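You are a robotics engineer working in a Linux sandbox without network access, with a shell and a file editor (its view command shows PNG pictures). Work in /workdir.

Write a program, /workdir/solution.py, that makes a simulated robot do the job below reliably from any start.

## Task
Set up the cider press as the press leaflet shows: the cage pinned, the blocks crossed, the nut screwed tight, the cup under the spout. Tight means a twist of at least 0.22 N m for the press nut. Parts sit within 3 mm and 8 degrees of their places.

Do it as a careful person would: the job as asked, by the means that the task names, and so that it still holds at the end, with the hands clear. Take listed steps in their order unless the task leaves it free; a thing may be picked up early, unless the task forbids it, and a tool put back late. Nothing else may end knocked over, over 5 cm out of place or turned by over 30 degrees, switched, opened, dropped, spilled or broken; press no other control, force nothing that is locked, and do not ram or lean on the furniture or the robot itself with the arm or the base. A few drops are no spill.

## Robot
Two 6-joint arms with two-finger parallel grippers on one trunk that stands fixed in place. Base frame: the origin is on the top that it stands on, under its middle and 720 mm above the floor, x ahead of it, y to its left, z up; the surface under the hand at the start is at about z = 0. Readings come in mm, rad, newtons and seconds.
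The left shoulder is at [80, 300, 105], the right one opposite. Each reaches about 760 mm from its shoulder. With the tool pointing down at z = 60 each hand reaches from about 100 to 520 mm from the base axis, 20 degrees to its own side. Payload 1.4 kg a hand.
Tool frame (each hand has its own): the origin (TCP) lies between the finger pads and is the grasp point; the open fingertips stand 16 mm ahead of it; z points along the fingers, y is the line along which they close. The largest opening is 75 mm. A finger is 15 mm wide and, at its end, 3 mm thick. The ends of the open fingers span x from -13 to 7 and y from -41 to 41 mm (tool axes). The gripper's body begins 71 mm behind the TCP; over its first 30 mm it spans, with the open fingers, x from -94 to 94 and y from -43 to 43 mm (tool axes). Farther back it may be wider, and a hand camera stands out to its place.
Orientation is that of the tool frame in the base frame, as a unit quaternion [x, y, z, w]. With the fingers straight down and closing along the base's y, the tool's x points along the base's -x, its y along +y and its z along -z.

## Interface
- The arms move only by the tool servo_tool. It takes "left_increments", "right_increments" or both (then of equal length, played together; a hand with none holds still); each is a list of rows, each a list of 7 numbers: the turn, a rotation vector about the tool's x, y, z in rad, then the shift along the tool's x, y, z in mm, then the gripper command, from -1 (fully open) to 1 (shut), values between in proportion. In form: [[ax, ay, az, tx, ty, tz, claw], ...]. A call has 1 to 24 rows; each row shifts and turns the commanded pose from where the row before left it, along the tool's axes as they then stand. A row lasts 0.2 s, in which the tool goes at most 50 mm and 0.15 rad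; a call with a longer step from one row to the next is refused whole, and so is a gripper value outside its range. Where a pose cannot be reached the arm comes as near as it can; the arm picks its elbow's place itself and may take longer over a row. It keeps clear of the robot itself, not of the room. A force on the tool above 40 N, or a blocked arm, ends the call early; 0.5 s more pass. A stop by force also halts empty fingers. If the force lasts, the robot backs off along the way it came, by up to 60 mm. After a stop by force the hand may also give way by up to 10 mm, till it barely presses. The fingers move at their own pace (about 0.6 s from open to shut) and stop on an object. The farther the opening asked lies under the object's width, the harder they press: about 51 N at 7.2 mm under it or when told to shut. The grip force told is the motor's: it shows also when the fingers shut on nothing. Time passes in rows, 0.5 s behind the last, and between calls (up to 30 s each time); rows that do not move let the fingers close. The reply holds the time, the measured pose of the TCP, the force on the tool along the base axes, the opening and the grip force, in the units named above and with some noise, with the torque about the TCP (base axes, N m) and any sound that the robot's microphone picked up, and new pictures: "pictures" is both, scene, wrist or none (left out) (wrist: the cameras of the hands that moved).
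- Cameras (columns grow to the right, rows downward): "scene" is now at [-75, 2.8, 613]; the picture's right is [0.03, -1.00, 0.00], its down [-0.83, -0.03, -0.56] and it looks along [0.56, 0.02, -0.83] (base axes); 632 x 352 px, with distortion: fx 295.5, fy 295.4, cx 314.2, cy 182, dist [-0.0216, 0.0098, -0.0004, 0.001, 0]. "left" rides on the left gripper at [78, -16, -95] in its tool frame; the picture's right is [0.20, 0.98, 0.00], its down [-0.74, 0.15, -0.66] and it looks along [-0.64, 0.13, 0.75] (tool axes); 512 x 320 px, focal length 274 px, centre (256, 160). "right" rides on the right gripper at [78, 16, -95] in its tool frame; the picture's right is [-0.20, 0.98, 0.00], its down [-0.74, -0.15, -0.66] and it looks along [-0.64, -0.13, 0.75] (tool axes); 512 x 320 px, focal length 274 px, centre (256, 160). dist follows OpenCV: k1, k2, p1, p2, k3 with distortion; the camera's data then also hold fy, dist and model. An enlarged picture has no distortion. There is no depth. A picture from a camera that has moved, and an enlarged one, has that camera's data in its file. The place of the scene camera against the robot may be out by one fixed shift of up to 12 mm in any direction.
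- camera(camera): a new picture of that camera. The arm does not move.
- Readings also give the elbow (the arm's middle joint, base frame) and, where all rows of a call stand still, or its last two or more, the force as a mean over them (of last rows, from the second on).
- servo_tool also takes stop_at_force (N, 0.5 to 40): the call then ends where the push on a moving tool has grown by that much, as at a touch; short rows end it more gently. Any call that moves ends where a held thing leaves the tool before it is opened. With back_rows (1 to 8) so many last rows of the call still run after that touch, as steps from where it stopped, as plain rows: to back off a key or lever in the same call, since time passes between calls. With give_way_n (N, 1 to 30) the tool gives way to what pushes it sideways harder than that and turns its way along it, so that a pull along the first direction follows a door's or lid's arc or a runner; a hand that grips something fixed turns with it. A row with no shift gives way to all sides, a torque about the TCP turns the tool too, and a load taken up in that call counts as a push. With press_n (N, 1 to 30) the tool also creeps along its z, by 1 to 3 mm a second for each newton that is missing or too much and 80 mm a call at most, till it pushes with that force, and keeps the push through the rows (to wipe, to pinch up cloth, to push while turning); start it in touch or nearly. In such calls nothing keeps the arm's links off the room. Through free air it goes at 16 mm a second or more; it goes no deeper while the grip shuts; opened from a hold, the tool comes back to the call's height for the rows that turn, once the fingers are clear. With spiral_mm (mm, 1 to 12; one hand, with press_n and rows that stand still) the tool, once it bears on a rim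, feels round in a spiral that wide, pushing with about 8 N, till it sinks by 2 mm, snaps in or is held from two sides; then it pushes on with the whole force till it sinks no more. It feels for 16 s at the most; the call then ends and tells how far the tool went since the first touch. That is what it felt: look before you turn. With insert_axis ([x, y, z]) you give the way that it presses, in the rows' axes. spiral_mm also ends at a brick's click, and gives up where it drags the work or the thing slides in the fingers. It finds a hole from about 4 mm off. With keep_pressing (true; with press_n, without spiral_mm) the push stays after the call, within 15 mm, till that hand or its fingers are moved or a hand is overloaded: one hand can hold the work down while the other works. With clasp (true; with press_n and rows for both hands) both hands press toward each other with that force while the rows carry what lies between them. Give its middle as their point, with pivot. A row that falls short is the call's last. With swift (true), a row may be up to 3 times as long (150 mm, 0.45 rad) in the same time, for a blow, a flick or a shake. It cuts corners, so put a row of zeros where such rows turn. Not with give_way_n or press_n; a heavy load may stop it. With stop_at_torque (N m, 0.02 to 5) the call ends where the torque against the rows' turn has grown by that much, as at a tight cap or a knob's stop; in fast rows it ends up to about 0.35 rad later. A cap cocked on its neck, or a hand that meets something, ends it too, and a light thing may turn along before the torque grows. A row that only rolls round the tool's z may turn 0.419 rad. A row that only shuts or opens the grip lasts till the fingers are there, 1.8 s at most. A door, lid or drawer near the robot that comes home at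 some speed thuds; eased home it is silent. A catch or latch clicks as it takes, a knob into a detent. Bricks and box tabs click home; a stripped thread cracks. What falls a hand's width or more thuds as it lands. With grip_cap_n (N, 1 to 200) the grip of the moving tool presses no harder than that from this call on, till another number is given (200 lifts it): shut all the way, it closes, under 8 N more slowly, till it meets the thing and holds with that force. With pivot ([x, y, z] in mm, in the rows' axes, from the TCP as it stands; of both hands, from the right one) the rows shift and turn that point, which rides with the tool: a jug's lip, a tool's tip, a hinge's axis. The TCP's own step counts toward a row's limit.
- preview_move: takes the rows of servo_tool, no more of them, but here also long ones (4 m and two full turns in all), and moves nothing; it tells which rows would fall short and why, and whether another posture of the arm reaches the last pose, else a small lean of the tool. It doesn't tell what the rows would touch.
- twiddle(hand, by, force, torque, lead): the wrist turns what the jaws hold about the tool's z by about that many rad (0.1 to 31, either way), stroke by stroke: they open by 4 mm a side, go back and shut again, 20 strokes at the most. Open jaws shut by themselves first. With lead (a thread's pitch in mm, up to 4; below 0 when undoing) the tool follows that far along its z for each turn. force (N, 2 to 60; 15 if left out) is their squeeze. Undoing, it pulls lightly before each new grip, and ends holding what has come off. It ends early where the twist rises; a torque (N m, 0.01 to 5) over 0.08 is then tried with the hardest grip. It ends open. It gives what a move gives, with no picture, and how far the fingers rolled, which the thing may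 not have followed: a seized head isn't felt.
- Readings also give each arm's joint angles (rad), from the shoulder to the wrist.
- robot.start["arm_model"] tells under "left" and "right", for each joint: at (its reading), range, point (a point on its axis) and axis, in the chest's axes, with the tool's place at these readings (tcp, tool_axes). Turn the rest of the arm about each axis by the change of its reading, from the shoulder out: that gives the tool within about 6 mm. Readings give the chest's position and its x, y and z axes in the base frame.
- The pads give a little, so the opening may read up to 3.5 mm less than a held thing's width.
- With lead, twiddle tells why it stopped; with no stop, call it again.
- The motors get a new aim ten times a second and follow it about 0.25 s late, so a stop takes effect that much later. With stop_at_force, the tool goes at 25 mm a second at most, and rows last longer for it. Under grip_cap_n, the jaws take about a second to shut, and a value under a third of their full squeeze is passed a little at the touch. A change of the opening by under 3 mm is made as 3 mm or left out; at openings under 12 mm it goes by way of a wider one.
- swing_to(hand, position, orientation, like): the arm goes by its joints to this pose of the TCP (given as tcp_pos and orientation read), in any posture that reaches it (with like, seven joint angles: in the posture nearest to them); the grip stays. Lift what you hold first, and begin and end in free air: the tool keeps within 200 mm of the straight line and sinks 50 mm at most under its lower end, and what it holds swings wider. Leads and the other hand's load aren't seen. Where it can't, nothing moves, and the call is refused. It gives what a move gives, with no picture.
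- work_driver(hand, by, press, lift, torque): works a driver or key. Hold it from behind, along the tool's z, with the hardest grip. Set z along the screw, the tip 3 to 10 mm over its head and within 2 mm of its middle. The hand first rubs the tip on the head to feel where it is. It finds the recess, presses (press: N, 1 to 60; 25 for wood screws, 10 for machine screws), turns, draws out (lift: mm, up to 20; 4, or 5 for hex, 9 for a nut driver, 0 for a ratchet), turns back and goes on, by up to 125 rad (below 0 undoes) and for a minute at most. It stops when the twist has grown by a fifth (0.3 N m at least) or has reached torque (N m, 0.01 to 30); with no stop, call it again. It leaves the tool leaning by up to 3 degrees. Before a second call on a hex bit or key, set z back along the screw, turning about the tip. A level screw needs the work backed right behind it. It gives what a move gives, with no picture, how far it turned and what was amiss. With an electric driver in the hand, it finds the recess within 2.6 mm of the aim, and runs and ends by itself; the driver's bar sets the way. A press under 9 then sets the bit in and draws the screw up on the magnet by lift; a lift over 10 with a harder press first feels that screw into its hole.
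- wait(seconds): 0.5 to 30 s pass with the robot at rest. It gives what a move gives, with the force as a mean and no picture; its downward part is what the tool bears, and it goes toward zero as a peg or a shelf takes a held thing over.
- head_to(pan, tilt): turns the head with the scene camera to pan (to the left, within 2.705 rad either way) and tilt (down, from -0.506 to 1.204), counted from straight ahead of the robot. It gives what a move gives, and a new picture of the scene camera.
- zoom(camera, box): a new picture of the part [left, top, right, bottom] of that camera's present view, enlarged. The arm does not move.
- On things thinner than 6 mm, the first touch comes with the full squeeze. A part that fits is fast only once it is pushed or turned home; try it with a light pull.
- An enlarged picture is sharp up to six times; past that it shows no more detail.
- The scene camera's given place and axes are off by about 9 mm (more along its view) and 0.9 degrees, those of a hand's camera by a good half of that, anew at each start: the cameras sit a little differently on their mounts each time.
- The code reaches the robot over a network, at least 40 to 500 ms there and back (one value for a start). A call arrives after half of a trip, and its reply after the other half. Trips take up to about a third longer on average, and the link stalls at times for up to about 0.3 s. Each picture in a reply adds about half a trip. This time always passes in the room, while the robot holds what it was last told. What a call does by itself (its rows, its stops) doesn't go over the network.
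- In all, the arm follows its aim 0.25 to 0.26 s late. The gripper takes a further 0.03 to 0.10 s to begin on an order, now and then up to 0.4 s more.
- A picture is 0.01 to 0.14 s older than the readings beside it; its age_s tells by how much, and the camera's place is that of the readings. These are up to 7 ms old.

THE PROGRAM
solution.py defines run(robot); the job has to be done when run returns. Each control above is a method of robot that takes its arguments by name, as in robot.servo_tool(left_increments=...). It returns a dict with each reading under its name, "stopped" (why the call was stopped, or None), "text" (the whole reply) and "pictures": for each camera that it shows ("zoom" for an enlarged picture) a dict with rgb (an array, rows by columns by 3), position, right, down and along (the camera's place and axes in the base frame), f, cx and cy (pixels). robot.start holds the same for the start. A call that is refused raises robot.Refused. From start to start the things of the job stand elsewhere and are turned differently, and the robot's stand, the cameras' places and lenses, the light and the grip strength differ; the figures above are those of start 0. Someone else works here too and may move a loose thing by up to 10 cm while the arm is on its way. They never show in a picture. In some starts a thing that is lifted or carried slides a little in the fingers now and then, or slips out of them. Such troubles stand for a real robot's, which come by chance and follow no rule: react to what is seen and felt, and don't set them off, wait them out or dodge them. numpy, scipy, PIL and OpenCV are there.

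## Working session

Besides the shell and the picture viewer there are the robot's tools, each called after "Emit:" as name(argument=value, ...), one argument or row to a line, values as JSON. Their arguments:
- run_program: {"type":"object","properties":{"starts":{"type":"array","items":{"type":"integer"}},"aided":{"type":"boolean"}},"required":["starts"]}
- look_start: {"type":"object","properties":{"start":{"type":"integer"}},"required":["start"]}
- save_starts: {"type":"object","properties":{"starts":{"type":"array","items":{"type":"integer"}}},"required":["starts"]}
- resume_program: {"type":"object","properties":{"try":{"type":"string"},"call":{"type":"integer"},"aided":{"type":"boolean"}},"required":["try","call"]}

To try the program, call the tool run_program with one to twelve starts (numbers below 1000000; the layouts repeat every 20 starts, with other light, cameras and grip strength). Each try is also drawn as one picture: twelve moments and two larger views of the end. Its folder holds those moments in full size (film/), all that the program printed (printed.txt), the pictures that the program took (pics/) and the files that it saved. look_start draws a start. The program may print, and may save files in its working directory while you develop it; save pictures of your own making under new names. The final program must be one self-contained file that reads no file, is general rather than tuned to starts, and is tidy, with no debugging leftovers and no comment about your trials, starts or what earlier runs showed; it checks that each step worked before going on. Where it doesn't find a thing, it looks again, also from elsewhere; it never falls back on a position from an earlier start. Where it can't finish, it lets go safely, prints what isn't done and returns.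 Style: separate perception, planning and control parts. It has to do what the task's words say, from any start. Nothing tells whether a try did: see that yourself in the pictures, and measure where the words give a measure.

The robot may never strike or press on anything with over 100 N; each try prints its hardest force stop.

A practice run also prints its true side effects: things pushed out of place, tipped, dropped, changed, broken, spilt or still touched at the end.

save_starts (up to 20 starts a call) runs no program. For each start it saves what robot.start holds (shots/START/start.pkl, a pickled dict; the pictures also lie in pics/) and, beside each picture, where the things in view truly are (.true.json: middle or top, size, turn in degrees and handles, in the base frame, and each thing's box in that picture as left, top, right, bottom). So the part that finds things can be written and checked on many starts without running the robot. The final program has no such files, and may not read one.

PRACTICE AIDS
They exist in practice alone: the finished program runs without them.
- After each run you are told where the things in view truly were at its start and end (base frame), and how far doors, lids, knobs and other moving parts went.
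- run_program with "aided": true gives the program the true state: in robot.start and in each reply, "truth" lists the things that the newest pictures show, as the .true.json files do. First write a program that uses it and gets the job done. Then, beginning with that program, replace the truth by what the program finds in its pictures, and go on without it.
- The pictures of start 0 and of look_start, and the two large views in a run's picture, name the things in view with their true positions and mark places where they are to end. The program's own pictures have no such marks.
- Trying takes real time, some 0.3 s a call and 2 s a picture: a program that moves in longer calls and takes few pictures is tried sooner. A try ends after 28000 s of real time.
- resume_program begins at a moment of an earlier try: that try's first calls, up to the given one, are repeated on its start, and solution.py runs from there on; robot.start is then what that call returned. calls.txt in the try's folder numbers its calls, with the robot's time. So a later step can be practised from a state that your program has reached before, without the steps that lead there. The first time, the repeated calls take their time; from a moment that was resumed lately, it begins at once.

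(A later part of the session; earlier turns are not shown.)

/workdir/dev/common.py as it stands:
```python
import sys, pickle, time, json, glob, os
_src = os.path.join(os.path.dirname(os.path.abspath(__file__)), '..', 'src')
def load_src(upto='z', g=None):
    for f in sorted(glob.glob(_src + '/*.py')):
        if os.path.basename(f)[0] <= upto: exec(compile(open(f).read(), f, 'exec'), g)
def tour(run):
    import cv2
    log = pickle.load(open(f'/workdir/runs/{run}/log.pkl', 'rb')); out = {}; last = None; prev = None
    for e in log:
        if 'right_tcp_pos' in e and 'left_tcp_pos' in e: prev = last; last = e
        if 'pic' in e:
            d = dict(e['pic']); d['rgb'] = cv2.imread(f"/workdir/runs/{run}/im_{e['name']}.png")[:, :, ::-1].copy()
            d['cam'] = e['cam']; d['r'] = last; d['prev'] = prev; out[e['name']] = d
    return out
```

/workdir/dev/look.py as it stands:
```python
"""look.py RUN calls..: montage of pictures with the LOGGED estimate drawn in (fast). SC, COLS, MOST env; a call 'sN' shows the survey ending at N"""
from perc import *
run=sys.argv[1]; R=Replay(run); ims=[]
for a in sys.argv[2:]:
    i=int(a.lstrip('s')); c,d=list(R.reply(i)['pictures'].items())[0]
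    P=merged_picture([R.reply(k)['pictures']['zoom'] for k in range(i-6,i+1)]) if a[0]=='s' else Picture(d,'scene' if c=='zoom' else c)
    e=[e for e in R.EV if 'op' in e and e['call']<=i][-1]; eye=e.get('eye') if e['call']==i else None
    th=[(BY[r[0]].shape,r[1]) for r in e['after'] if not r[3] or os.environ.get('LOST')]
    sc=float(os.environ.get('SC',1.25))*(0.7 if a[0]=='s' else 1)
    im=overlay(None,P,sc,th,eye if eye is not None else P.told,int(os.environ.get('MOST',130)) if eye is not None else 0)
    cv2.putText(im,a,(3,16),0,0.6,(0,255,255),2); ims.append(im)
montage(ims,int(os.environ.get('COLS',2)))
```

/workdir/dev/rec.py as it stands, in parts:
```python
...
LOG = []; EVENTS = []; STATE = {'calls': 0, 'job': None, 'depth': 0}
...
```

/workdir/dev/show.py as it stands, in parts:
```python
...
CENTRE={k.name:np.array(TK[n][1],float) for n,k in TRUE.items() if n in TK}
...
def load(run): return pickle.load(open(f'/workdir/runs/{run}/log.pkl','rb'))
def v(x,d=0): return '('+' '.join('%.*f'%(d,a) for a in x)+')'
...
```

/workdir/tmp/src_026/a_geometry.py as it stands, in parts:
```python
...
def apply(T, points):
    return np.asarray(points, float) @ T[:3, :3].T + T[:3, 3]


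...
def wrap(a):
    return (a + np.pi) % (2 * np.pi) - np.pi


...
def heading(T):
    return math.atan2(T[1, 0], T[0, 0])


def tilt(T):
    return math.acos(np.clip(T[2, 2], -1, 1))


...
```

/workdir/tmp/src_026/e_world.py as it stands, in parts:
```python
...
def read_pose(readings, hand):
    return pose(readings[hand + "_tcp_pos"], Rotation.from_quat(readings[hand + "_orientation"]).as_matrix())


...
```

Emit:
run_program(
  starts=[140,141,142,143,144,145],
)

```text
start 140: the program ran to its end; ended at 974 s after 785 calls; force stops 0; side effects: none; picture: runs/026_start140/film.png
truly, at the start (base frame, mm): low-eyed cage half middle [358.0, 504.0, 49.0], turned -34.0 degrees; high-eyed cage half middle [301.0, 314.0, 53.0], turned -89.0 degrees; locking pin middle [188.0, 216.0, 45.0], turned -89.0 degrees; half-moon lid middle [153.0, -481.0, 26.0], turned 26.0 degrees; locking pin middle [243.0, 217.0, 45.0], turned -89.0 degrees; half-moon lid middle [327.0, -427.0, 26.0], turned -88.0 degrees; pressing block middle [409.0, -103.0, 11.0], turned 102.0 degrees; pressing block middle [223.0, -289.0, 21.0], turned -88.0 degrees; pressing block middle [275.0, -288.0, 21.0], turned -88.0 degrees; pressing block middle [327.0, -286.0, 21.0], turned -88.0 degrees; thrust plate middle [396.0, -284.0, 23.0], turned 2.0 degrees; thrust washer middle [133.0, 113.0, 5.0], turned 117.0 degrees; tasting cup middle [504.0, 74.0, 19.0], turned -32.0 degrees; press nut middle [482.0, -119.0, 13.0], turned -110.0 degrees; cage board middle [281.0, 328.0, 22.0], turned -89.0 degrees; press leaflet middle [545.0, -390.0, 133.0], turned -90.0 degrees
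truly, at the end (base frame, mm): low-eyed cage half middle [241.0, -72.0, 93.0], turned -90.0 degrees; high-eyed cage half middle [241.0, -138.0, 93.0], turned -91.0 degrees; locking pin middle [328.0, -106.0, 120.0], turned -156.0 degrees; half-moon lid middle [274.0, -106.0, 124.0], turned -90.0 degrees; locking pin middle [155.0, -104.0, 120.0], turned -162.0 degrees; half-moon lid middle [210.0, -104.0, 123.0], turned 90.0 degrees; pressing block middle [211.0, -105.0, 153.0], turned 90.0 degrees; pressing block middle [243.0, -72.0, 131.0], turned -180.0 degrees; pressing block middle [242.0, -137.0, 131.0], turned 180.0 degrees; pressing block middle [273.0, -105.0, 153.0], turned -90.0 degrees; thrust plate middle [242.0, -106.0, 170.0], turned -90.0 degrees; thrust washer middle [243.0, -104.0, 181.0], turned 44.0 degrees; tasting cup middle [102.0, -105.0, 19.0], turned -30.0 degrees; press nut middle [242.0, -105.0, 199.0], turned -171.0 degrees; press leaflet middle [545.0, -390.0, 133.0], turned -90.0 degrees; cage board middle [281.0, 328.0, 22.0], turned -89.0 degrees
Trouble: the block is not where it was.
The press is set up.

start 141: the program ran to its end; ended at 1094 s after 804 calls; force stops 0; side effects: none; picture: runs/026_start141/film.png
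truly, at the start (base frame, mm): low-eyed cage half middle [314.0, 427.0, 52.0], turned -64.0 degrees; high-eyed cage half middle [355.0, 259.0, 53.0], turned -88.0 degrees; locking pin middle [244.0, 159.0, 45.0], turned -88.0 degrees; half-moon lid middle [286.0, -493.0, 26.0], turned -87.0 degrees; locking pin middle [299.0, 161.0, 45.0], turned -88.0 degrees; half-moon lid middle [381.0, -488.0, 26.0], turned -87.0 degrees; pressing block middle [176.0, -449.0, 17.0], turned -141.0 degrees; pressing block middle [274.0, -352.0, 21.0], turned -87.0 degrees; pressing block middle [326.0, -349.0, 21.0], turned -87.0 degrees; pressing block middle [378.0, -346.0, 21.0], turned -87.0 degrees; thrust plate middle [447.0, -343.0, 23.0], turned 3.0 degrees; thrust washer middle [161.0, 85.0, 5.0], turned -124.0 degrees; tasting cup middle [430.0, 134.0, 29.0], turned -21.0 degrees; press nut middle [549.0, -174.0, 13.0], turned 91.0 degrees; cage board middle [335.0, 272.0, 22.0], turned -88.0 degrees; cider press middle [280.0, -155.0, 104.0], turned -90.0 degrees
truly, at the end (base frame, mm): low-eyed cage half middle [292.0, -122.0, 93.0], turned -90.0 degrees; high-eyed cage half middle [292.0, -189.0, 93.0], turned -90.0 degrees; locking pin middle [378.0, -156.0, 120.0], turned -119.0 degrees; half-moon lid middle [260.0, -156.0, 123.0], turned 90.0 degrees; locking pin middle [206.0, -155.0, 120.0], turned -119.0 degrees; half-moon lid middle [325.0, -154.0, 123.0], turned -90.0 degrees; pressing block middle [261.0, -155.0, 153.0], turned 90.0 degrees; pressing block middle [291.0, -188.0, 131.0], turned -1.0 degrees; pressing block middle [293.0, -123.0, 131.0], turned 0.0 degrees; pressing block middle [323.0, -155.0, 153.0], turned -90.0 degrees; thrust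 plate middle [293.0, -155.0, 170.0], turned 90.0 degrees; thrust washer middle [293.0, -154.0, 181.0], turned -170.0 degrees; tasting cup middle [154.0, -156.0, 19.0], turned -50.0 degrees; press nut middle [292.0, -155.0, 199.0], turned 161.0 degrees; cider press middle [280.0, -155.0, 104.0], turned -90.0 degrees; cage board middle [335.0, 272.0, 22.0], turned -88.0 degrees
The press is set up.

start 142: the program ran to its end; ended at 941 s after 732 calls; force stops 0; side effects: none; picture: runs/026_start142/film.png
truly, at the start (base frame, mm): low-eyed cage half middle [408.0, 371.0, 53.0], turned 91.0 degrees; high-eyed cage half middle [367.0, 253.0, 53.0], turned -85.0 degrees; locking pin middle [260.0, 148.0, 45.0], turned -85.0 degrees; half-moon lid middle [249.0, -528.0, 26.0], turned -153.0 degrees; locking pin middle [315.0, 152.0, 45.0], turned -85.0 degrees; half-moon lid middle [386.0, -469.0, 26.0], turned -88.0 degrees; pressing block middle [230.0, -334.0, 21.0], turned -88.0 degrees; pressing block middle [463.0, -170.0, 11.0], turned 80.0 degrees; pressing block middle [334.0, -330.0, 21.0], turned -88.0 degrees; pressing block middle [386.0, -328.0, 21.0], turned -88.0 degrees; thrust plate middle [569.0, -169.0, 6.0], turned -74.0 degrees; thrust washer middle [254.0, 371.0, 15.0], turned -173.0 degrees; tasting cup middle [530.0, 14.0, 19.0], turned -16.0 degrees; press nut middle [465.0, -460.0, 23.0], turned -88.0 degrees; cage board middle [346.0, 265.0, 22.0], turned -85.0 degrees; block board middle [348.0, -415.0, 9.0], turned -88.0 degrees
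truly, at the end (base frame, mm): low-eyed cage half middle [293.0, -122.0, 93.0], turned -90.0 degrees; high-eyed cage half middle [292.0, -188.0, 93.0], turned -90.0 degrees; locking pin middle [379.0, -155.0, 120.0], turned -128.0 degrees; half-moon lid middle [325.0, -156.0, 123.0], turned -90.0 degrees; locking pin middle [206.0, -155.0, 120.0], turned -118.0 degrees; half-moon lid middle [261.0, -155.0, 123.0], turned 90.0 degrees; pressing block middle [291.0, -185.0, 131.0], turned 1.0 degrees; pressing block middle [291.0, -123.0, 131.0], turned 0.0 degrees; pressing block middle [324.0, -154.0, 153.0], turned -89.0 degrees; pressing block middle [260.0, -156.0, 153.0], turned 91.0 degrees; thrust plate middle [292.0, -155.0, 170.0], turned -89.0 degrees; thrust washer middle [291.0, -155.0, 181.0], turned 47.0 degrees; tasting cup middle [152.0, -155.0, 19.0], turned -28.0 degrees; press nut middle [292.0, -155.0, 199.0], turned -26.0 degrees; cider press middle [280.0, -155.0, 104.0], turned -90.0 degrees; cage board middle [346.0, 265.0, 22.0], turned -85.0 degrees
The press is set up.

start 143: the program ran to its end; ended at 1402 s after 856 calls; force stops 0; side effects: none; picture: runs/026_start143/film.png
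truly, at the start (base frame, mm): low-eyed cage half middle [275.0, 393.0, 53.0], turned -69.0 degrees; high-eyed cage half middle [365.0, 257.0, 53.0], turned -90.0 degrees; locking pin middle [250.0, 160.0, 45.0], turned -90.0 degrees; half-moon lid middle [283.0, -475.0, 26.0], turned -90.0 degrees; locking pin middle [305.0, 160.0, 45.0], turned -90.0 degrees; half-moon lid middle [378.0, -476.0, 26.0], turned -90.0 degrees; pressing block middle [227.0, -334.0, 21.0], turned -90.0 degrees; pressing block middle [441.0, -415.0, 21.0], turned -83.0 degrees; pressing block middle [331.0, -335.0, 21.0], turned -90.0 degrees; pressing block middle [383.0, -335.0, 21.0], turned -90.0 degrees; thrust plate middle [462.0, -167.0, 6.0], turned -90.0 degrees; thrust washer middle [259.0, -6.0, 5.0], turned -48.0 degrees; tasting cup middle [513.0, 109.0, 19.0], turned 5.0 degrees; press nut middle [170.0, -445.0, 13.0], turned -126.0 degrees; cage board middle [345.0, 270.0, 22.0], turned -90.0 degrees; block board middle [342.0, -420.0, 9.0], turned -90.0 degrees
truly, at the end (base frame, mm): low-eyed cage half middle [292.0, -122.0, 93.0], turned -90.0 degrees; high-eyed cage half middle [292.0, -189.0, 93.0], turned -90.0 degrees; locking pin middle [378.0, -156.0, 120.0], turned -135.0 degrees; half-moon lid middle [261.0, -155.0, 123.0], turned 90.0 degrees; locking pin middle [206.0, -155.0, 120.0], turned -104.0 degrees; half-moon lid middle [323.0, -156.0, 123.0], turned -90.0 degrees; pressing block middle [260.0, -155.0, 153.0], turned -89.0 degrees; pressing block middle [292.0, -124.0, 131.0], turned -1.0 degrees; pressing block middle [325.0, -155.0, 153.0], turned -90.0 degrees; pressing block middle [291.0, -188.0, 131.0], turned 0.0 degrees; thrust plate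 middle [293.0, -155.0, 170.0], turned -90.0 degrees; thrust washer middle [293.0, -155.0, 181.0], turned -19.0 degrees; tasting cup middle [153.0, -155.0, 19.0], turned 9.0 degrees; press nut middle [292.0, -155.0, 199.0], turned -13.0 degrees; cider press middle [280.0, -155.0, 104.0], turned -90.0 degrees; cage board middle [345.0, 270.0, 22.0], turned -90.0 degrees
Trouble: the plate slipped out of the fingers.
Trouble: the lid slipped out of the fingers.
Trouble: the lid is not where it was.
The press is set up.

start 144: the program ran to its end; ended at 1097 s after 789 calls; force stops 0; side effects: none; picture: runs/026_start144/film.png
truly, at the start (base frame, mm): low-eyed cage half middle [288.0, 425.0, 53.0], turned -81.0 degrees; high-eyed cage half middle [360.0, 254.0, 53.0], turned -92.0 degrees; locking pin middle [242.0, 162.0, 45.0], turned -92.0 degrees; half-moon lid middle [230.0, -507.0, 26.0], turned 117.0 degrees; locking pin middle [297.0, 160.0, 45.0], turned -92.0 degrees; half-moon lid middle [375.0, -476.0, 26.0], turned -90.0 degrees; pressing block middle [203.0, -379.0, 21.0], turned -79.0 degrees; pressing block middle [277.0, -335.0, 21.0], turned -90.0 degrees; pressing block middle [329.0, -335.0, 21.0], turned -90.0 degrees; pressing block middle [381.0, -336.0, 21.0], turned -90.0 degrees; thrust plate middle [450.0, -336.0, 23.0], turned 0.0 degrees; thrust washer middle [517.0, 144.0, 5.0], turned 104.0 degrees; tasting cup middle [494.0, -8.0, 19.0], turned 1.0 degrees; press nut middle [454.0, -471.0, 23.0], turned -90.0 degrees; cage board middle [341.0, 268.0, 22.0], turned -92.0 degrees; block board middle [339.0, -420.0, 9.0], turned -90.0 degrees
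truly, at the end (base frame, mm): low-eyed cage half middle [295.0, -121.0, 93.0], turned -91.0 degrees; high-eyed cage half middle [292.0, -189.0, 93.0], turned -91.0 degrees; locking pin middle [380.0, -156.0, 120.0], turned -138.0 degrees; half-moon lid middle [325.0, -155.0, 124.0], turned -91.0 degrees; locking pin middle [207.0, -154.0, 120.0], turned -121.0 degrees; half-moon lid middle [263.0, -153.0, 124.0], turned 88.0 degrees; pressing block middle [301.0, -121.0, 131.0], turned -6.0 degrees; pressing block middle [277.0, -335.0, 21.0], turned -90.0 degrees; pressing block middle [329.0, -335.0, 21.0], turned -90.0 degrees; pressing block middle [277.0, -424.0, 21.0], turned 1.0 degrees; thrust plate middle [450.0, -336.0, 23.0], turned 0.0 degrees; thrust washer middle [517.0, 144.0, 5.0], turned 104.0 degrees; tasting cup middle [494.0, -8.0, 19.0], turned 1.0 degrees; press nut middle [454.0, -471.0, 23.0], turned -90.0 degrees; cider press middle [280.0, -155.0, 104.0], turned -90.0 degrees; cage board middle [341.0, 268.0, 22.0], turned -92.0 degrees
Trouble: the block cannot be put down as it is held.
Trouble: the block slipped out of the fingers.
Trouble: the block slipped out of the fingers.
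Trouble: the block slipped out of the fingers.
Trouble: the block is not where it was.
Trouble: the block does not go into its place.
Trouble: the block cannot be put down as it is held.
Trouble: the block does not go into its place.
Not done: the left lower block, the right lower block, the far upper block, the near upper block, the thrust plate, the washer, the press nut, the cup.

start 145: the program ran to its end; ended at 1106 s after 825 calls; force stops 0; side effects: none; picture: runs/026_start145/film.png
truly, at the start (base frame, mm): low-eyed cage half middle [327.0, 444.0, 50.0], turned 124.0 degrees; high-eyed cage half middle [372.0, 255.0, 53.0], turned -92.0 degrees; locking pin middle [254.0, 162.0, 45.0], turned -92.0 degrees; half-moon lid middle [208.0, -451.0, 24.0], turned 178.0 degrees; locking pin middle [309.0, 160.0, 45.0], turned -92.0 degrees; half-moon lid middle [392.0, -462.0, 26.0], turned -90.0 degrees; pressing block middle [405.0, -582.0, 11.0], turned -173.0 degrees; pressing block middle [237.0, -302.0, 21.0], turned 173.0 degrees; pressing block middle [345.0, -321.0, 21.0], turned -90.0 degrees; pressing block middle [397.0, -321.0, 21.0], turned -90.0 degrees; thrust plate middle [466.0, -321.0, 23.0], turned 0.0 degrees; thrust washer middle [179.0, 271.0, 5.0], turned 107.0 degrees; tasting cup middle [554.0, 108.0, 19.0], turned 111.0 degrees; press nut middle [491.0, -164.0, 13.0], turned -74.0 degrees; cage board middle [352.0, 269.0, 22.0], turned -92.0 degrees; block board middle [356.0, -406.0, 9.0], turned -90.0 degrees
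truly, at the end (base frame, mm): low-eyed cage half middle [293.0, -121.0, 93.0], turned -90.0 degrees; high-eyed cage half middle [292.0, -188.0, 93.0], turned -90.0 degrees; locking pin middle [379.0, -155.0, 120.0], turned -139.0 degrees; half-moon lid middle [260.0, -156.0, 124.0], turned 90.0 degrees; locking pin middle [206.0, -155.0, 120.0], turned -137.0 degrees; half-moon lid middle [326.0, -153.0, 123.0], turned -90.0 degrees; pressing block middle [291.0, -186.0, 131.0], turned -179.0 degrees; pressing block middle [291.0, -124.0, 131.0], turned -180.0 degrees; pressing block middle [323.0, -155.0, 153.0], turned -89.0 degrees; pressing block middle [260.0, -156.0, 153.0], turned 91.0 degrees; thrust plate middle [292.0, -156.0, 170.0], turned 91.0 degrees; thrust washer middle [292.0, -156.0, 181.0], turned 5.0 degrees; tasting cup middle [153.0, -155.0, 19.0], turned 119.0 degrees; press nut middle [292.0, -155.0, 199.0], turned -24.0 degrees; cider press middle [280.0, -155.0, 104.0], turned -90.0 degrees; cage board middle [352.0, 269.0, 22.0], turned -92.0 degrees
Trouble: the block is not where it was.
The press is set up.
```

```bash
cd /workdir/dev; export OMP_NUM_THREADS=1; python3 show.py 026_start144 | cut -c1-420; cat > twist4.py <<'EOF'
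from show import *
import glob
for f in sorted(glob.glob('/workdir/runs/%s_*/log.pkl'%sys.argv[1])):
    run=f.split('/')[-2]; LOG,EV=load(run)
    ss=[e['call'] for e in EV if e['tag']=='>screw']
    if not ss: continue
    def yaw(c):
        e=[e for e in EV if e['tag']=='op' and e['call']<=c][-1]
        return np.degrees(heading([r for r in e['after'] if r[0]=='nut'][0][1]))
    y0=yaw(ss[0]); out=[]
    for s,t in list(zip([e['call'] for e in EV if e['tag']=='>stroke'],[e['call'] for e in EV if e['tag']=='<stroke']))[-4:]:
        calls=[i for i in range(s,t+1) if 'stop_at_torque' in LOG[i][1]]
        if not calls: continue
        h='left' if 'left_increments' in LOG[calls[0]][1] else 'right'
        prev=next(c[2] for c in LOG[calls[0]-1::-1] if h+'_tcp_pos' in c[2]); a0=heading(read_pose(prev,h))
        out.append(h[0]+' g%.1f '%prev[h+'_finger_gap']+' '.join('%.0f%s%.2f'%(np.degrees(wrap(a0-heading(read_pose(LOG[i][2],h)))),'S' if LOG[i][2].get('stopped') else '/',LOG[i][2][h+'_wrist_torque'][2]) for i in calls)+' d%.0f'%((y0-yaw(t)+90)%180-90))
    print(run[9:],'y0 %.0f'%(y0%180),' | '.join(out), [c[2]['text'][-100:] for c in LOG if 'crack' in (c[2].get('text') or '')])
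EOF
python3 twist4.py 026
```

```text
 0>begin  24>make_room 
24>do low-eyed cage half 24>take low-eyed half left 1.7 34>lower 
63>do high-eyed cage half 63>take high-eyed half left 2.5 via 71>lower  83>take high-eyed half right 0.6 92>lower 
124>do far locking pin 124>take pin right 0.2 133>lower 
161>do locking pin by spout 161>look_again pin 161>look_for pin 170>take pin right 0.3 182>lower 
209>do far lid 209>take lid right 3.3 via 218>lower  234>take lid right 1.6 246>lower 
280>do near lid 280>take lid right 2.1 via 288>lower  301>take lid right 0.4 310>lower 
335>do near lid 335>adjust near lid lid 335>take lid right 0.3 343>lower 
355>do left lower block 355>take block right 3.4 via 363>lower  379>take block right 1.4 388>lower 
413>do left lower block 413>adjust left lower block block 413>take block right 2.3 421>lower  444!lower block cannot be put down as it is held 444>recover 
456>do left lower block 456>take block right 2.9 463!take block slipped out of fingers 463>recover  474>look_again block 474>look_for block
490>do left lower block 490>take block right 3.5 via 499!take block slipped out of fingers 499>recover 
510>do left lower block 510>take block right 3.5 via 517!take block slipped out of fingers 517>recover  528>look_again block 528>look_for block
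546>do left lower block 546>take block right 2.1 548!take block is not where it was 548>recover 
558>do left lower block 558>take block right 3.5 via 566>lower  578>take block right 1.4 586>lower  627!lower block does not go into its place 627>recover  628>set_down block 628>lower  651>look_again block 651>look_for block
667>do left lower block 667>take block right 2.7 678>lower  694!lower block cannot be put down as it is held 694>recover  695>set_down block 695>lower 
719>do left lower block 719>take block right 2.7 727>lower  769!lower block does not go into its place 769>recover  770>set_down block 770>lower  789>leave 
140 y0 60 r g31.4 76/0.05 d-89 | l g30.8 83/0.07 104/0.11 d15 | r g31.4 18S-0.05 46/0.25 d48 | r g31.4 1S-0.11 25/0.46 d51 []
141 y0 30 l g30.8 59/0.01 d-44 | r g31.5 64S-0.08 92/0.15 d41 | r g31.5 0S-0.03 21S-0.02 d46 | r g31.6 0S-0.16 25/0.48 d49 []
142 y0 15 r g30.7 83/0.12 103/0.02 d45 | l g31.7 67/0.11 d-67 | r g31.4 83/0.27 97S-0.01 109/0.02 d30 | r g31.4 0S-0.07 27/0.49 d41 []
143 y0 30 r g31.2 25/0.02 d76 | l g30.6 58/0.18 d-44 | r g31.4 66S0.02 93/0.38 d37 | r g31.4 1S-0.04 26/0.47 d43 []
145 y0 30 l g31.5 74/0.17 d-52 | r g31.4 80S0.01 108/0.36 d49 | r g31.4 0S0.01 26/0.51 d52 | r g31.4 0S-0.05 27/0.40 d53 []
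```

View /workdir/runs/026_start144/film.png

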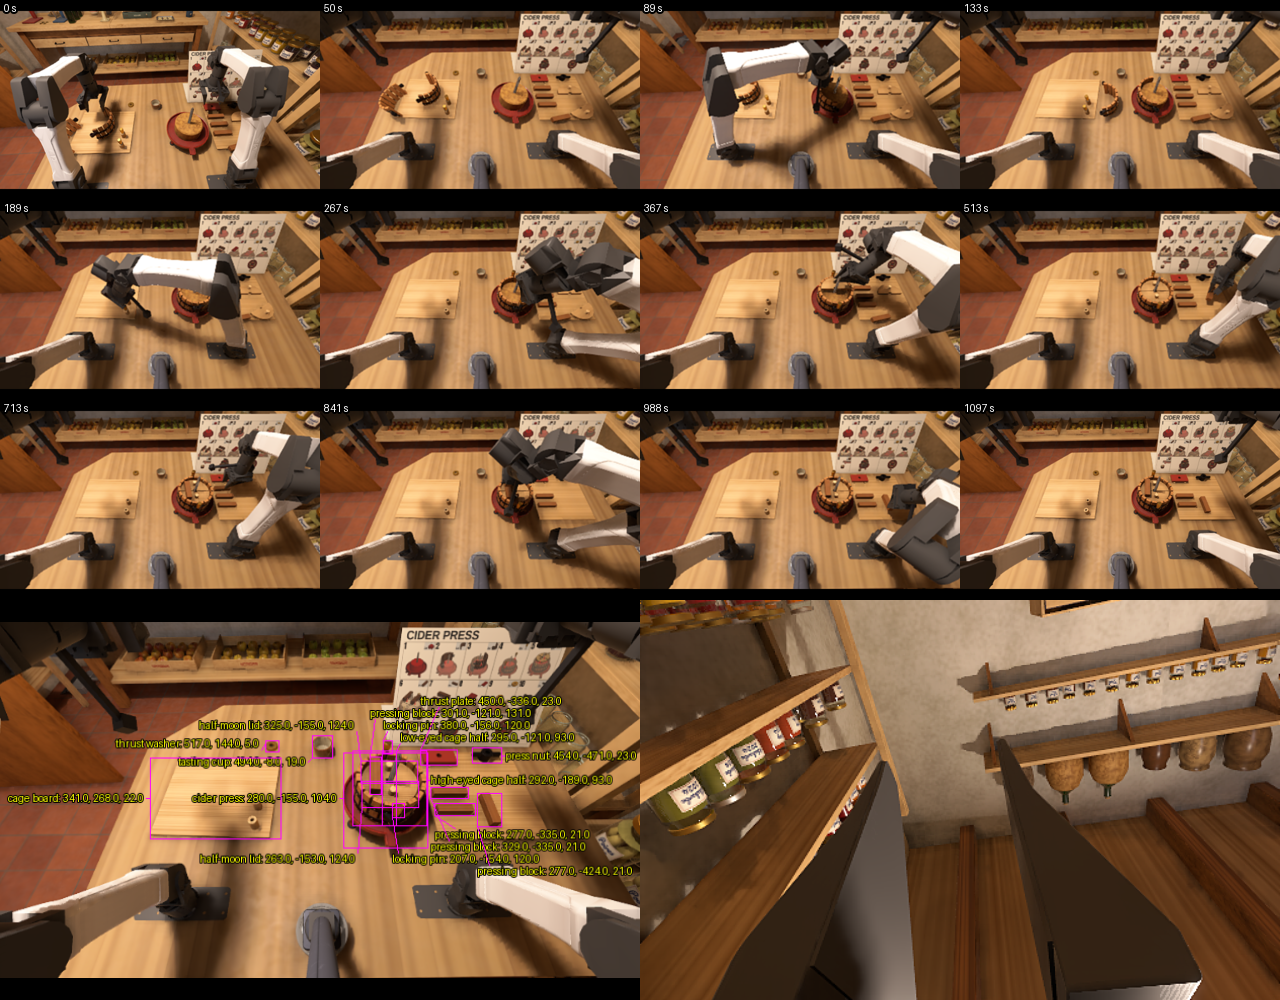

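```bash
cd /workdir/dev; export OMP_NUM_THREADS=1; python3 show.py 026_start144 400 457 | cut -c1-170; python3 - <<'EOF'
from show import *
LOG,EV=load('026_start144')
for c in (412,420,443,444,455,456,473,489,509,557,666):
    e=[e for e in EV if e['tag']=='op' and e['call']<=c][-1]
    print(c,e['op'],[v(apply(r[1],CENTRE['block']))+'h%.0f t%.0f'%(np.degrees(heading(r[1])),np.degrees(tilt(r[1])))+'*'*bool(r[2])+'L'*bool(r[3])+'F'*bool(r[4]) for r in e['after'] if r[0]=='block'])
EOF
```

```text
400 zoom pres @(280 -156 105) bloc*? @(292 -125 135)
401 t561 r n2 d1.1 (263.0 -126.8 147.9) F(1 0 0) g21.1 
 401>land block
402 t562 r n1 d2.5 (263.8 -126.9 145.6) F(0 3 3) g21.1 stop_at_f=18.0 
403 camera pres? @(280 -156 105) bloc* @(293 -123 132)
404 zoom pres @(280 -156 105) bloc*? @(293 -123 132)
405 t565 r n11 d1.1 (261.8 -126.9 146.3) F(-0 -0 1) g21.1 
406 camera pres? @(280 -156 105) bloc* @(291 -123 132)
407 zoom pres @(280 -156 105) bloc*? @(291 -123 132) 
 407>let_go block
408 t567 r n1 d0.0 (262.9 -127.1 146.4) F(-1 -1 0) g32.9 
409 t570 r n10 d59.9 (229.6 -127.7 195.0) F(1 -1 -1) g32.9 
410 camera pres @(280 -156 105) bloc @(291 -122 131)
411 zoom pres @(280 -156 105) bloc? @(291 -122 131)
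 411>review 
412 t574 r n11 d309.1 (362.7 -299.9 402.1) F(-0 2 -2) g32.9 
413 zoom   
 413>do left lower block
 413>adjust left lower block block
 413>take block right 2.3
414 t578 r n11 d298.8 (231.6 -130.9 205.2) F(0 1 2) g38.1 
415 camera bloc @(290 -121 131)
416 t580 r n6 d42.7 (257.9 -127.4 174.3) F(-2 0 1) g38.1 
417 camera bloc @(290 -121 131)
418 t583 r n9 d27.1 (257.9 -127.3 146.5) F(0 0 1) g38.1 stop_at_f=18.0 
419 t584 r n1 d0.0 (258.1 -127.4 146.3) F(-1 0 0) g21.1 grip_cap_=200.0 
420 t585 r n1 d3.0 (257.6 -128.4 147.3) F(-1 -1 -1) g21.1 stop_at_f=30 
421 camera bloc* @(290 -122 134) 
 421>lower 
422 camera pres @(280 -156 105) bloc* @(290 -125 134)
423 zoom pres @(280 -156 105) bloc*? @(290 -125 134)
424 t588 r n6 d1.7 (260.2 -128.4 148.3) F(-1 1 0) g21.1 
425 camera pres @(280 -156 105) bloc* @(294 -125 136)
426 zoom pres @(280 -156 105) bloc*? @(294 -125 136)
427 t590 r n4 d2.5 (259.6 -127.7 150.1) F(-1 5 3) g21.1 
428 t592 r n2 d1.9 (259.4 -127.1 150.3) F(-1 -1 -0) g21.1 
429 camera pres @(280 -156 105) bloc* @(294 -124 137)
430 zoom pres @(280 -156 105) bloc*? @(294 -124 137)
431 t594 r n2 d3.1 (258.7 -126.2 150.1) F(1 -0 2) g21.1 
432 t595 r n2 d2.0 (258.7 -127.2 149.6) F(0 1 4) g21.1 
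 432>land block
433 t596 r n2 d4.5 (259.0 -127.4 149.2) F(-4 -1 3) g21.1 stop_at_f=18.0 
434 camera pres @(280 -156 105) bloc* @(294 -125 136)
435 zoom pres @(280 -156 105) bloc*? @(294 -125 136)
436 t598 r n2 d4.4 (259.5 -126.3 148.9) F(-2 -0 7) g21.1 
437 t599 r n4 d17.8 (259.7 -127.2 149.3) F(-0 -1 -0) g21.1 
438 t600 r n2 d1.2 (259.5 -127.1 149.4) F(2 1 1) g21.1 
439 camera pres @(279 -155 105) bloc* @(295 -124 138)
440 zoom pres @(280 -155 105) bloc*? @(295 -125 138)
441 t604 r n8 d3.5 (260.1 -126.9 152.6) F(-2 0 1) g21.1 
442 t605 r n3 d4.2 (259.9 -126.0 153.3) F(-2 -2 2) g21.1 
443 t606 r n2 d4.5 (259.9 -126.1 153.1) F(-1 0 5) g21.1 
444 t607 r n3 d15.6 (260.8 -127.2 153.2) F(0 2 2) g21.1 
 444!lower block cannot be put down as it is held
 444>recover 
 444>withdraw left
 444>withdraw right
445 t610 r n10 d7.6 (257.3 -124.6 147.2) F(0 0 1) g21.1 
446 t611 r n1 d0.0 (257.1 -125.6 146.4) F(1 0 0) g28.1 
447 t613 r n6 d39.8 (257.1 -125.8 185.5) F(0 -3 -2) g28.1 
448 t616 r n11 d305.4 (361.8 -298.9 402.0) F(1 2 0) g28.1 
449 zoom 
450 zoom 
451 zoom 
452 zoom 
453 zoom 
454 zoom 
455 zoom 
 455>review 
456 zoom  
 456>do left lower block
 456>take block right 2.9
457 t624 r n11 d303.3 (229.1 -130.3 201.8) F(0 1 2) g38.1 

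412 observe ['(381 -337 20)h90 t3', '(291 -122 131)h1 t1F', '(277 -336 20)h90 t1', '(329 -337 19)h90 t1']
420 attach ['(381 -337 20)h90 t3', '(290 -121 131)h1 t0*', '(277 -336 20)h90 t0', '(329 -337 19)h90 t1']
443 jolt ['(381 -337 20)h90 t3', '(295 -123 140)h-0 t1*', '(277 -336 20)h90 t0', '(329 -337 19)h90 t1']
444 jolt ['(381 -337 20)h90 t3', '(295 -123 140)h-0 t1*', '(277 -336 20)h90 t0', '(329 -337 19)h90 t1']
455 survey ['(381 -337 20)h90 t2', '(291 -120 135)h2 t6F', '(277 -336 20)h90 t0', '(329 -337 19)h90 t0']
456 turn_frame ['(381 -337 20)h90 t2', '(291 -119 135)h3 t6F', '(277 -336 20)h90 t0', '(329 -337 19)h90 t0']
473 survey ['(381 -337 20)h90 t1', '(277 -336 20)h90 t0', '(329 -337 19)h90 t0', '(172 525 24)h171 t41']
489 observe ['(381 -337 20)h90 t2', '(277 -336 20)h90 t1', '(329 -337 19)h90 t1', '(351 -198 185)h75 t47']
509 survey ['(276 -336 20)h89 t0', '(329 -337 19)h90 t0', '(382 -338 17)h93 t0', '(260 533 15)h178 t40']
557 survey ['(329 -337 20)h90 t0', '(378 -337 19)h94 t0', '(276 -336 20)h90 t1', '(260 532 16)h177 t40']
666 observe ['(329 -337 20)h89 t0', '(275 -426 19)h1 t1', '(277 -336 20)h89 t1', '(172 530 18)h170 t42']
```

```bash
cd /workdir; sed -n 1,80p src/f_watch.py; sed -n 180,280p src/f_watch.py; sed -n 36,72p src/j_job.py
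```

```text
# ======================================================================================
# Perception: taking pictures, following known things and finding missing ones
# ======================================================================================

REACHES = np.array([[40, -700], [680, 700]])
SPOTS = np.array([[x, y, 15.0] for x in range(100, 600, 40) for y in range(-660, 661, 40)])
MODEL_ERROR = {LEAFLET: 3.0, CAGE_BOARD: 1.2, BLOCK_BOARD: 2.5, CUP: 0.4}
GOOD_MATCH = 0.42
LIKELY_FIND, FAIR_FIND, GOOD_FIND = 0.48, 0.56, 0.64


class Watcher:
    def __init__(self, robot, world):
        self.robot, self.world = robot, world
        self.scene = robot.start["pictures"]["scene"]
        self.unseen, self.fallen = SPOTS, set()

    # ---- pictures

    def aim_head(self):
        self.scene = self.robot.head_to(pan=0.0, tilt=1.0)["pictures"]["scene"]

    def zoom(self, middle, half_width):
        height, width = self.scene["rgb"].shape[:2]
        half = np.array([1, height / width]) * min(half_width, width / 2)
        middle = np.clip(middle, half, [width, height] - half)
        return self.robot.zoom(camera="scene", box=[float(v) for v in (*(middle - half), *(middle + half))])["pictures"]["zoom"]

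    def scene_picture(self, point, radius):
        """An enlarged view of a ball round a point."""
        view = Picture(self.scene, "scene")
        middle, depth = view.project(self.world.eye(view), point)
        return Picture(self.zoom(middle, max(1.8 * radius * view.f / depth, view.width / 12)), "scene")

    def table_picture(self):
        height, width = self.scene["rgb"].shape[:2]
        middle, f = np.array([width, height]) / 2, self.scene["f"]
        spots = [(u * wide, v) for v, wide in ((-0.3, 0.85), (0.13, 1)) for u in (-0.68, 0.68, 0)]
        return merged_picture([self.zoom(middle, width / 2)] + [self.zoom(middle + f * np.array(s), 0.44 * f) for s in spots])

    def hand_picture(self, hand):
        picture = Picture(self.robot.camera(camera=hand)["pictures"][hand], hand)
        self.world.take_picture(picture)
        return picture

    def robot_blockers(self, picture):
        world, own = self.world, picture.camera
        if own == "scene":
            return [(world.robot_solids(), 2 + max(world.doubt(hand) for hand in SIDE) / 2)]
        return [(fingers_shape(world.gap[own]).solids.at(world.tool(own)), 1.5),
                (world.robot_solids([hand for hand in SIDE if hand != own]), 6)]

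    # ---- following known things

    def calibrate(self, picture):
        """The fingers in a hand's own picture tell how the camera sits on the hand."""
        world, hand = self.world, picture.camera
        eye, tool = world.eye(picture), world.tool(hand)
        terms = [((hand, "mount"), -adjoint(inv(tool) @ eye))]
        fit = Fit(fingers_shape(world.gap[hand]), tool, picture, eye, world.filter.spread(terms) + variances(0.3, 0.002))
        if fit.match > GOOD_MATCH:
            world.measure(terms, fit, picture, 0.3)

    def anchor(self, picture):
        """The arms' feet in the head's picture tell how that camera stands to the arms."""
        world, eye = self.world, self.world.eye(picture)
        terms = [(key, -J) for key, J in world.eye_terms(picture)]
        fit = Fit(FEET, np.eye(4), picture, eye, world.filter.spread(terms), self.robot_blockers(picture))
        if fit.match > GOOD_MATCH:
            world.measure(terms, fit, picture, 0.6)

    def find_table(self, picture):
        world, cov, blockers = self.world, variances([15, 15, 2], [0.003, 0.003, 0.02]), self.robot_blockers(picture)
        guesses = [shifted(world.table, [x, y, 0]) for x, y in itertools.product(range(-120, 121, 40), repeat=2)]
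        fit = max((Fit(TABLE, T, picture, world.eye(picture), cov, blockers, shifts=False) for T in guesses), key=lambda f: f.match)
        if fit.match > GOOD_MATCH:
            world.table = pose(fit.pose[:3, 3] * [1, 1, 0], rz(heading(fit.pose)))

            self.world.doubt(hand) < 2.5 and thing in self.zoom_on(self.world.centre(thing), thing.shape.radius + 25, [thing]))

    def inspect(self, hand, thing, landmarks=()):
        """Looks at a thing from two sides, with a hand and with the head. Tells whether either shows it."""
        focus = [*landmarks, thing]
        return thing in self.look(hand, focus) + self.zoom_on(self.world.centre(thing), thing.shape.radius + 25, focus)

    def find_turn(self, thing, pictures):
        """Finds how a thing with two folds has been turned about its axis. A picture counts by how much of it it shows."""
        world, T, cov = self.world, self.world.pose(thing), variances([1.5, 1.5, 2], [0.02, 0.02, 0.12])
        fits, votes = [], []
        for picture in pictures:
            blockers = self.robot_blockers(picture) + self.neighbours(thing, world.things)
            fits.append([Fit(thing.shape, T @ pose(R=rz(a)), picture, world.eye(picture), cov, blockers, shifts=False)
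                         for a in np.arange(16) * np.pi / 16])
            scores, shares = np.array([(fit.score, fit.seen * fit.samples.framed) for fit in fits[-1]]).T
            votes.append((scores - np.average(scores, weights=shares + 1e-6)) * shares)
        angle = np.sum(votes, axis=0).argmax()
        best = fits[np.argmax(votes, axis=0)[angle]][angle]
        if best.match > GOOD_MATCH and best.seen * best.samples.framed > 0.3:
            world.turn_frame(thing, pose(R=rz(heading(inv(T) @ best.pose))))
            world.loosen(thing, 0.2, [0, 0, 0.06])

    # ---- finding missing things

    def missing(self):
        return [kind for kind in KINDS if sum(not thing.doubted for thing in self.world.of_kind(kind)) < kind.count]

    def survey(self):
        """Checks all known things in a picture of the whole table and searches it for the others."""
        world, picture = self.world, self.table_picture()
        if not world.things:
            self.anchor(picture)
            self.find_table(picture)
        world.things = [thing for thing in world.things if thing.fitted or not thing.lost]
        for thing in world.things:
            thing.lost, thing.share = False, 0.0
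        shown = self.observe(picture, world.things)
        gone = [thing for thing in world.of_kind(*PARTS) if thing.lost or (thing.share > 0.4 and not thing.fitted)]
        gone += [press for press in world.of_kind(PRESS) if press.misses > 2]
        gone = [thing for thing in gone if not (thing in shown or thing.hand)]
        self.fallen |= {thing.kind for thing in gone if thing.fitted}
        world.things = [thing for thing in world.things if thing not in gone]
        self.unseen, corners = SPOTS[world.table_room(SPOTS) > 25], apply(world.table, TABLE.hull)[:, :2]
        self.search(picture, (corners.min(0), corners.max(0)))

    def search_fall(self, point):
        """Looks round a place over which something has fallen; by the press it may lie on top of other things."""
        by_press = any(norm((self.world.pose(press)[:3, 3] - point)[:2]) < 170 for press in self.world.of_kind(PRESS))
        self.search(self.scene_picture(point * [1, 1, 0] + 50 * UP, 140), (point[:2] - 150, point[:2] + 150),
                    (0, 50, 110, 155) if by_press else (0,))

    def search(self, picture, box, floors=(0,)):
        world, eye, robot = self.world, self.world.eye(picture), self.robot_blockers(picture)
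        known = [STAND] + [world.solids(thing) for thing in world.of_kind(PRESS, *PARTS)]
        box, leaflets = np.clip(box, *REACHES), [world.solids(thing) for thing in world.of_kind(LEAFLET)]
        finder = Finder(picture, eye, box, robot + [(solids, -0.3) for solids in known], self.may_lie, floors, leaflets)
        found = []
        for kinds, least, tilted in ((KINDS[:-2], GOOD_FIND, False), (KINDS, LIKELY_FIND, True)):
            for kind in kinds:
                while kind in self.missing() and (thing := self.find(finder, kind, least, tilted)):
                    found.append(thing)
        for thing in sorted(found, key=lambda t: t.kind in PARTS):
            if len(floors) == 1 or all(norm((world.centre(thing) - world.pose(p)[:3, 3])[:2]) > 110 for p in world.of_kind(PRESS)):
                world.rest(thing)
        spots = self.unseen
        covered = ~picture.holds(picture.project(eye, spots)[0], 25) | ((spots[:, :2] < box[0]) | (spots[:, :2] > box[1])).any(1)
        for solids, margin in finder.blockers:
            covered |= solids.hide(spots, eye[:3, 3], margin + 10)
        taken = Solids.joined([STAND] + [world.solids(thing) for thing in world.of_kind(PRESS, LEAFLET)]).top_under(spots) > 0
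        self.unseen = spots[covered & ~taken]

    def may_lie(self, kind, T, eye_at):
        """Tells whether a thing may be where it seems to show: on the table, apart from its like and not in another thing."""
        world, centre = self.world, apply(T, kind.shape.centre)
        ray, foot = unit(centre - eye_at), apply(T, kind.shape.hull)[:, 2].min()
        if world.table_room(centre) < -10 or any(norm(np.cross(ray, world.centre(t) - centre)) < 14 for t in world.of_kind(kind)):
            return False
        others = [world.solids(t) for t in world.of_kind(PRESS, *PARTS) if not (t.kind is kind or t.doubted or t.lost)]
        resting = (kind.shape.solids.at(shifted(T, ray * (z - foot) / ray[2])) for z in (0, BOARD_TOP))
        return kind in self.fallen or kind not in PARTS or any(s.gap_to(Solids.joined([STAND, *others])) > -7 for s in resting)

    def find(self, finder, kind, least, tilted):
        """Adds one more thing of a kind if the picture has one; if all are there, in place of a doubted one."""
        world, picture, known = self.world, finder.picture, self.world.of_kind(kind)
        fit = finder.best(kind, tilted or kind in self.fallen, kind in self.fallen)
        rival = min(known, key=lambda thing: (not thing.doubted, thing.evidence)) if len(known) == kind.count else None
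        if fit.evidence < least or (rival and fit.evidence < max(rival.evidence + 0.05, FAIR_FIND)):
            return None
        if rival:
            world.things.remove(rival)
        if kind in HALVES and not world.of_kind(*HALVES):
            kind = max(HALVES, key=lambda half: finder.mark(half, fit.pose))
        thing = world.add(kind, world.eye(picture) @ inv(finder.eye) @ fit.pose)
        thing.evidence, thing.doubted = fit.evidence, kind in PARTS and fit.evidence < FAIR_FIND
        fit.drive = fit.drive - fit.information @ fit.twist
        world.measure(world.seen_terms(thing, picture), fit, picture, MODEL_ERROR.get(kind, 0.25))
        self.count_staves(thing, picture, finder.blockers)
        if kind not in BOARDS:
            finder.explain(kind.shape.solids.at(finder.eye @ inv(world.eye(picture)) @ world.pose(thing)))
        return thing
        self.look_round(PRESS, *PARTS)

    def look_round(self, *kinds):
        """While things of these kinds are missing, the hands look wherever the head does not see, at new places first."""
        watcher, tried = self.watcher, []
        while set(kinds) & set(watcher.missing()) and len(tried) < 12:
            spots = np.array([p for p in watcher.unseen if all(norm(p - other) > 90 for other in tried)])
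            if not len(spots):
                return
            visits = np.array([sum(norm(p - other) < 90 for other in self.visited) for p in spots])
            point = spots[np.argmax((np.linalg.norm(spots[:, None] - spots, axis=-1) < 110).sum(1) - 10 * visits)]
            tried.append(point)
            self.visited.append(point)
            if picture := self.skills.look_from("left" if point[1] > 0 else "right", point):
                watcher.observe(picture)
                watcher.search(picture, (point[:2] - 150, point[:2] + 150))

    def look_for(self, kind):
        """Looks for things of a kind on the table, and also on the press if one has fallen."""
        self.skills.park()
        self.watcher.survey()
        for press in self.world.of_kind(PRESS) if kind in self.watcher.fallen and kind in self.watcher.missing() else ():
            self.watcher.search_fall(self.world.centre(press))
        self.look_round(kind)

    def look_again(self, kind):
        """Looks for the things of a kind, and at each loose one from near by. Unless that shows it well, it is doubted
        more each time."""
        for thing in self.loose(kind):
            thing.evidence -= 0.06
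            thing.doubted = thing.evidence < GOOD_FIND
        self.look_for(kind)
        for thing in self.loose(kind):
            centre = self.world.centre(thing)
            picture = self.skills.look_from("left" if centre[1] > 0 else "right", centre, 280)
            if picture and thing in self.watcher.observe(picture, [thing]) and thing.match * thing.share > GOOD_FIND:
                thing.evidence, thing.doubted = max(thing.evidence, thing.match * thing.share), False
```

```bash
cd /workdir/dev; export OMP_NUM_THREADS=1; python3 show.py 026_start144 457 467 | cut -c1-200; python3 show.py 026_start144 490 518 | cut -c1-200 | grep -v "zoom $"; SC=1.0 COLS=3 timeout 100 python3 look.py 026_start144 410 411 413 421 425 439 456 460 466 2>&1 | tail -2
```

```text
457 t624 r n11 d303.3 (229.1 -130.3 201.8) F(0 1 2) g38.1 
458 camera bloc @(291 -120 135)
459 t626 r n6 d42.1 (257.5 -126.3 172.0) F(-3 -2 -4) g38.1 
460 camera bloc @(291 -120 131)
461 t629 r n10 d25.2 (258.4 -127.1 146.8) F(0 0 0) g38.1 stop_at_f=18.0 
462 t630 r n1 d0.0 (258.1 -126.6 146.8) F(-1 -0 -0) g21.1 grip_cap_=200.0 
463 t632 r n9 d46.9 (258.3 -127.0 167.9) F(0 0 -1) g0.0 stop_at_f=30 STOP stopped in row 5 (right hand): the held thing left the tool; the commanded pose is now the 
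 463!take block slipped out of fingers
 463>recover 
 463>withdraw left
 463>withdraw right
464 t634 r n6 d39.8 (259.2 -127.7 206.8) F(0 -1 -2) g0.0 
465 t637 r n10 d288.7 (360.6 -298.7 403.2) F(1 0 0) g0.0 
466 zoom 
467 zoom 

490 camera bloc @(347 -186 183) 
 490>do left lower block
 490>take block right 3.5 via
491 t676 r n21 d209.9 (373.5 -326.2 119.6) F(0 -1 2) g37.7 
492 t676 r n1 d11.8 (371.8 -326.7 107.2) F(-4 2 -1) g37.7 
493 camera bloc @(381 -337 20)
494 t679 r n6 d45.5 (375.9 -330.5 63.2) F(1 0 2) g37.7 
495 camera bloc @(381 -337 20)
496 t682 r n8 d25.2 (376.4 -331.2 37.5) F(-1 0 2) g37.7 stop_at_f=18.0 
497 t682 r n1 d1.2 (375.2 -330.1 36.8) F(4 0 1) g37.7 
498 t684 r n1 d0.0 (374.8 -330.9 36.6) F(0 0 1) g21.5 grip_cap_=200.0 
499 t686 r n6 d29.7 (374.2 -330.3 62.0) F(0 -0 0) g0.0 stop_at_f=None STOP stopped in row 6 (right hand): the held thing left the tool; the commanded pose is now the 
 499!take block slipped out of fingers
 499>recover 
 499>withdraw left
 499>withdraw right
500 t688 r n6 d39.7 (374.6 -330.0 99.5) F(-0 -1 -1) g0.0 
501 t693 r n19 d294.4 (360.5 -300.0 404.8) F(-2 -2 -5) g0.0 
 509>review 
510 zoom pres @(280 -155 105) low- @(292 -122 93) high @(292 -189 93) pin @(379 -157 119) pin @(204 -155 121) lid @(324 -156 125) lid @(259 -156 125) 
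 510>do left lower block
 510>take block right 3.5 via
511 t710 r n18 d299.2 (380.1 -327.9 104.2) F(-5 2 -2) g38.1 
512 camera bloc @(380 -337 20)
513 t713 r n6 d41.6 (373.6 -331.6 64.4) F(0 1 0) g38.1 
514 camera bloc @(380 -337 20)
515 t715 r n8 d25.9 (375.4 -331.9 38.2) F(1 -0 1) g38.1 stop_at_f=18.0 
516 t716 r n1 d0.0 (375.6 -332.2 37.6) F(-0 0 1) g21.1 grip_cap_=200.0 
517 t719 r n6 d29.7 (374.9 -332.3 61.2) F(0 -0 1) g0.0 stop_at_f=None STOP stopped in row 6 (right hand): the held thing left the tool; the commanded pose is now the 
 517!take block slipped out of fingers
 517>recover 
 517>withdraw left
 517>withdraw right
518 t721 r n6 d39.7 (374.2 -331.8 98.2) F(-0 0 -2) g0.0 
```

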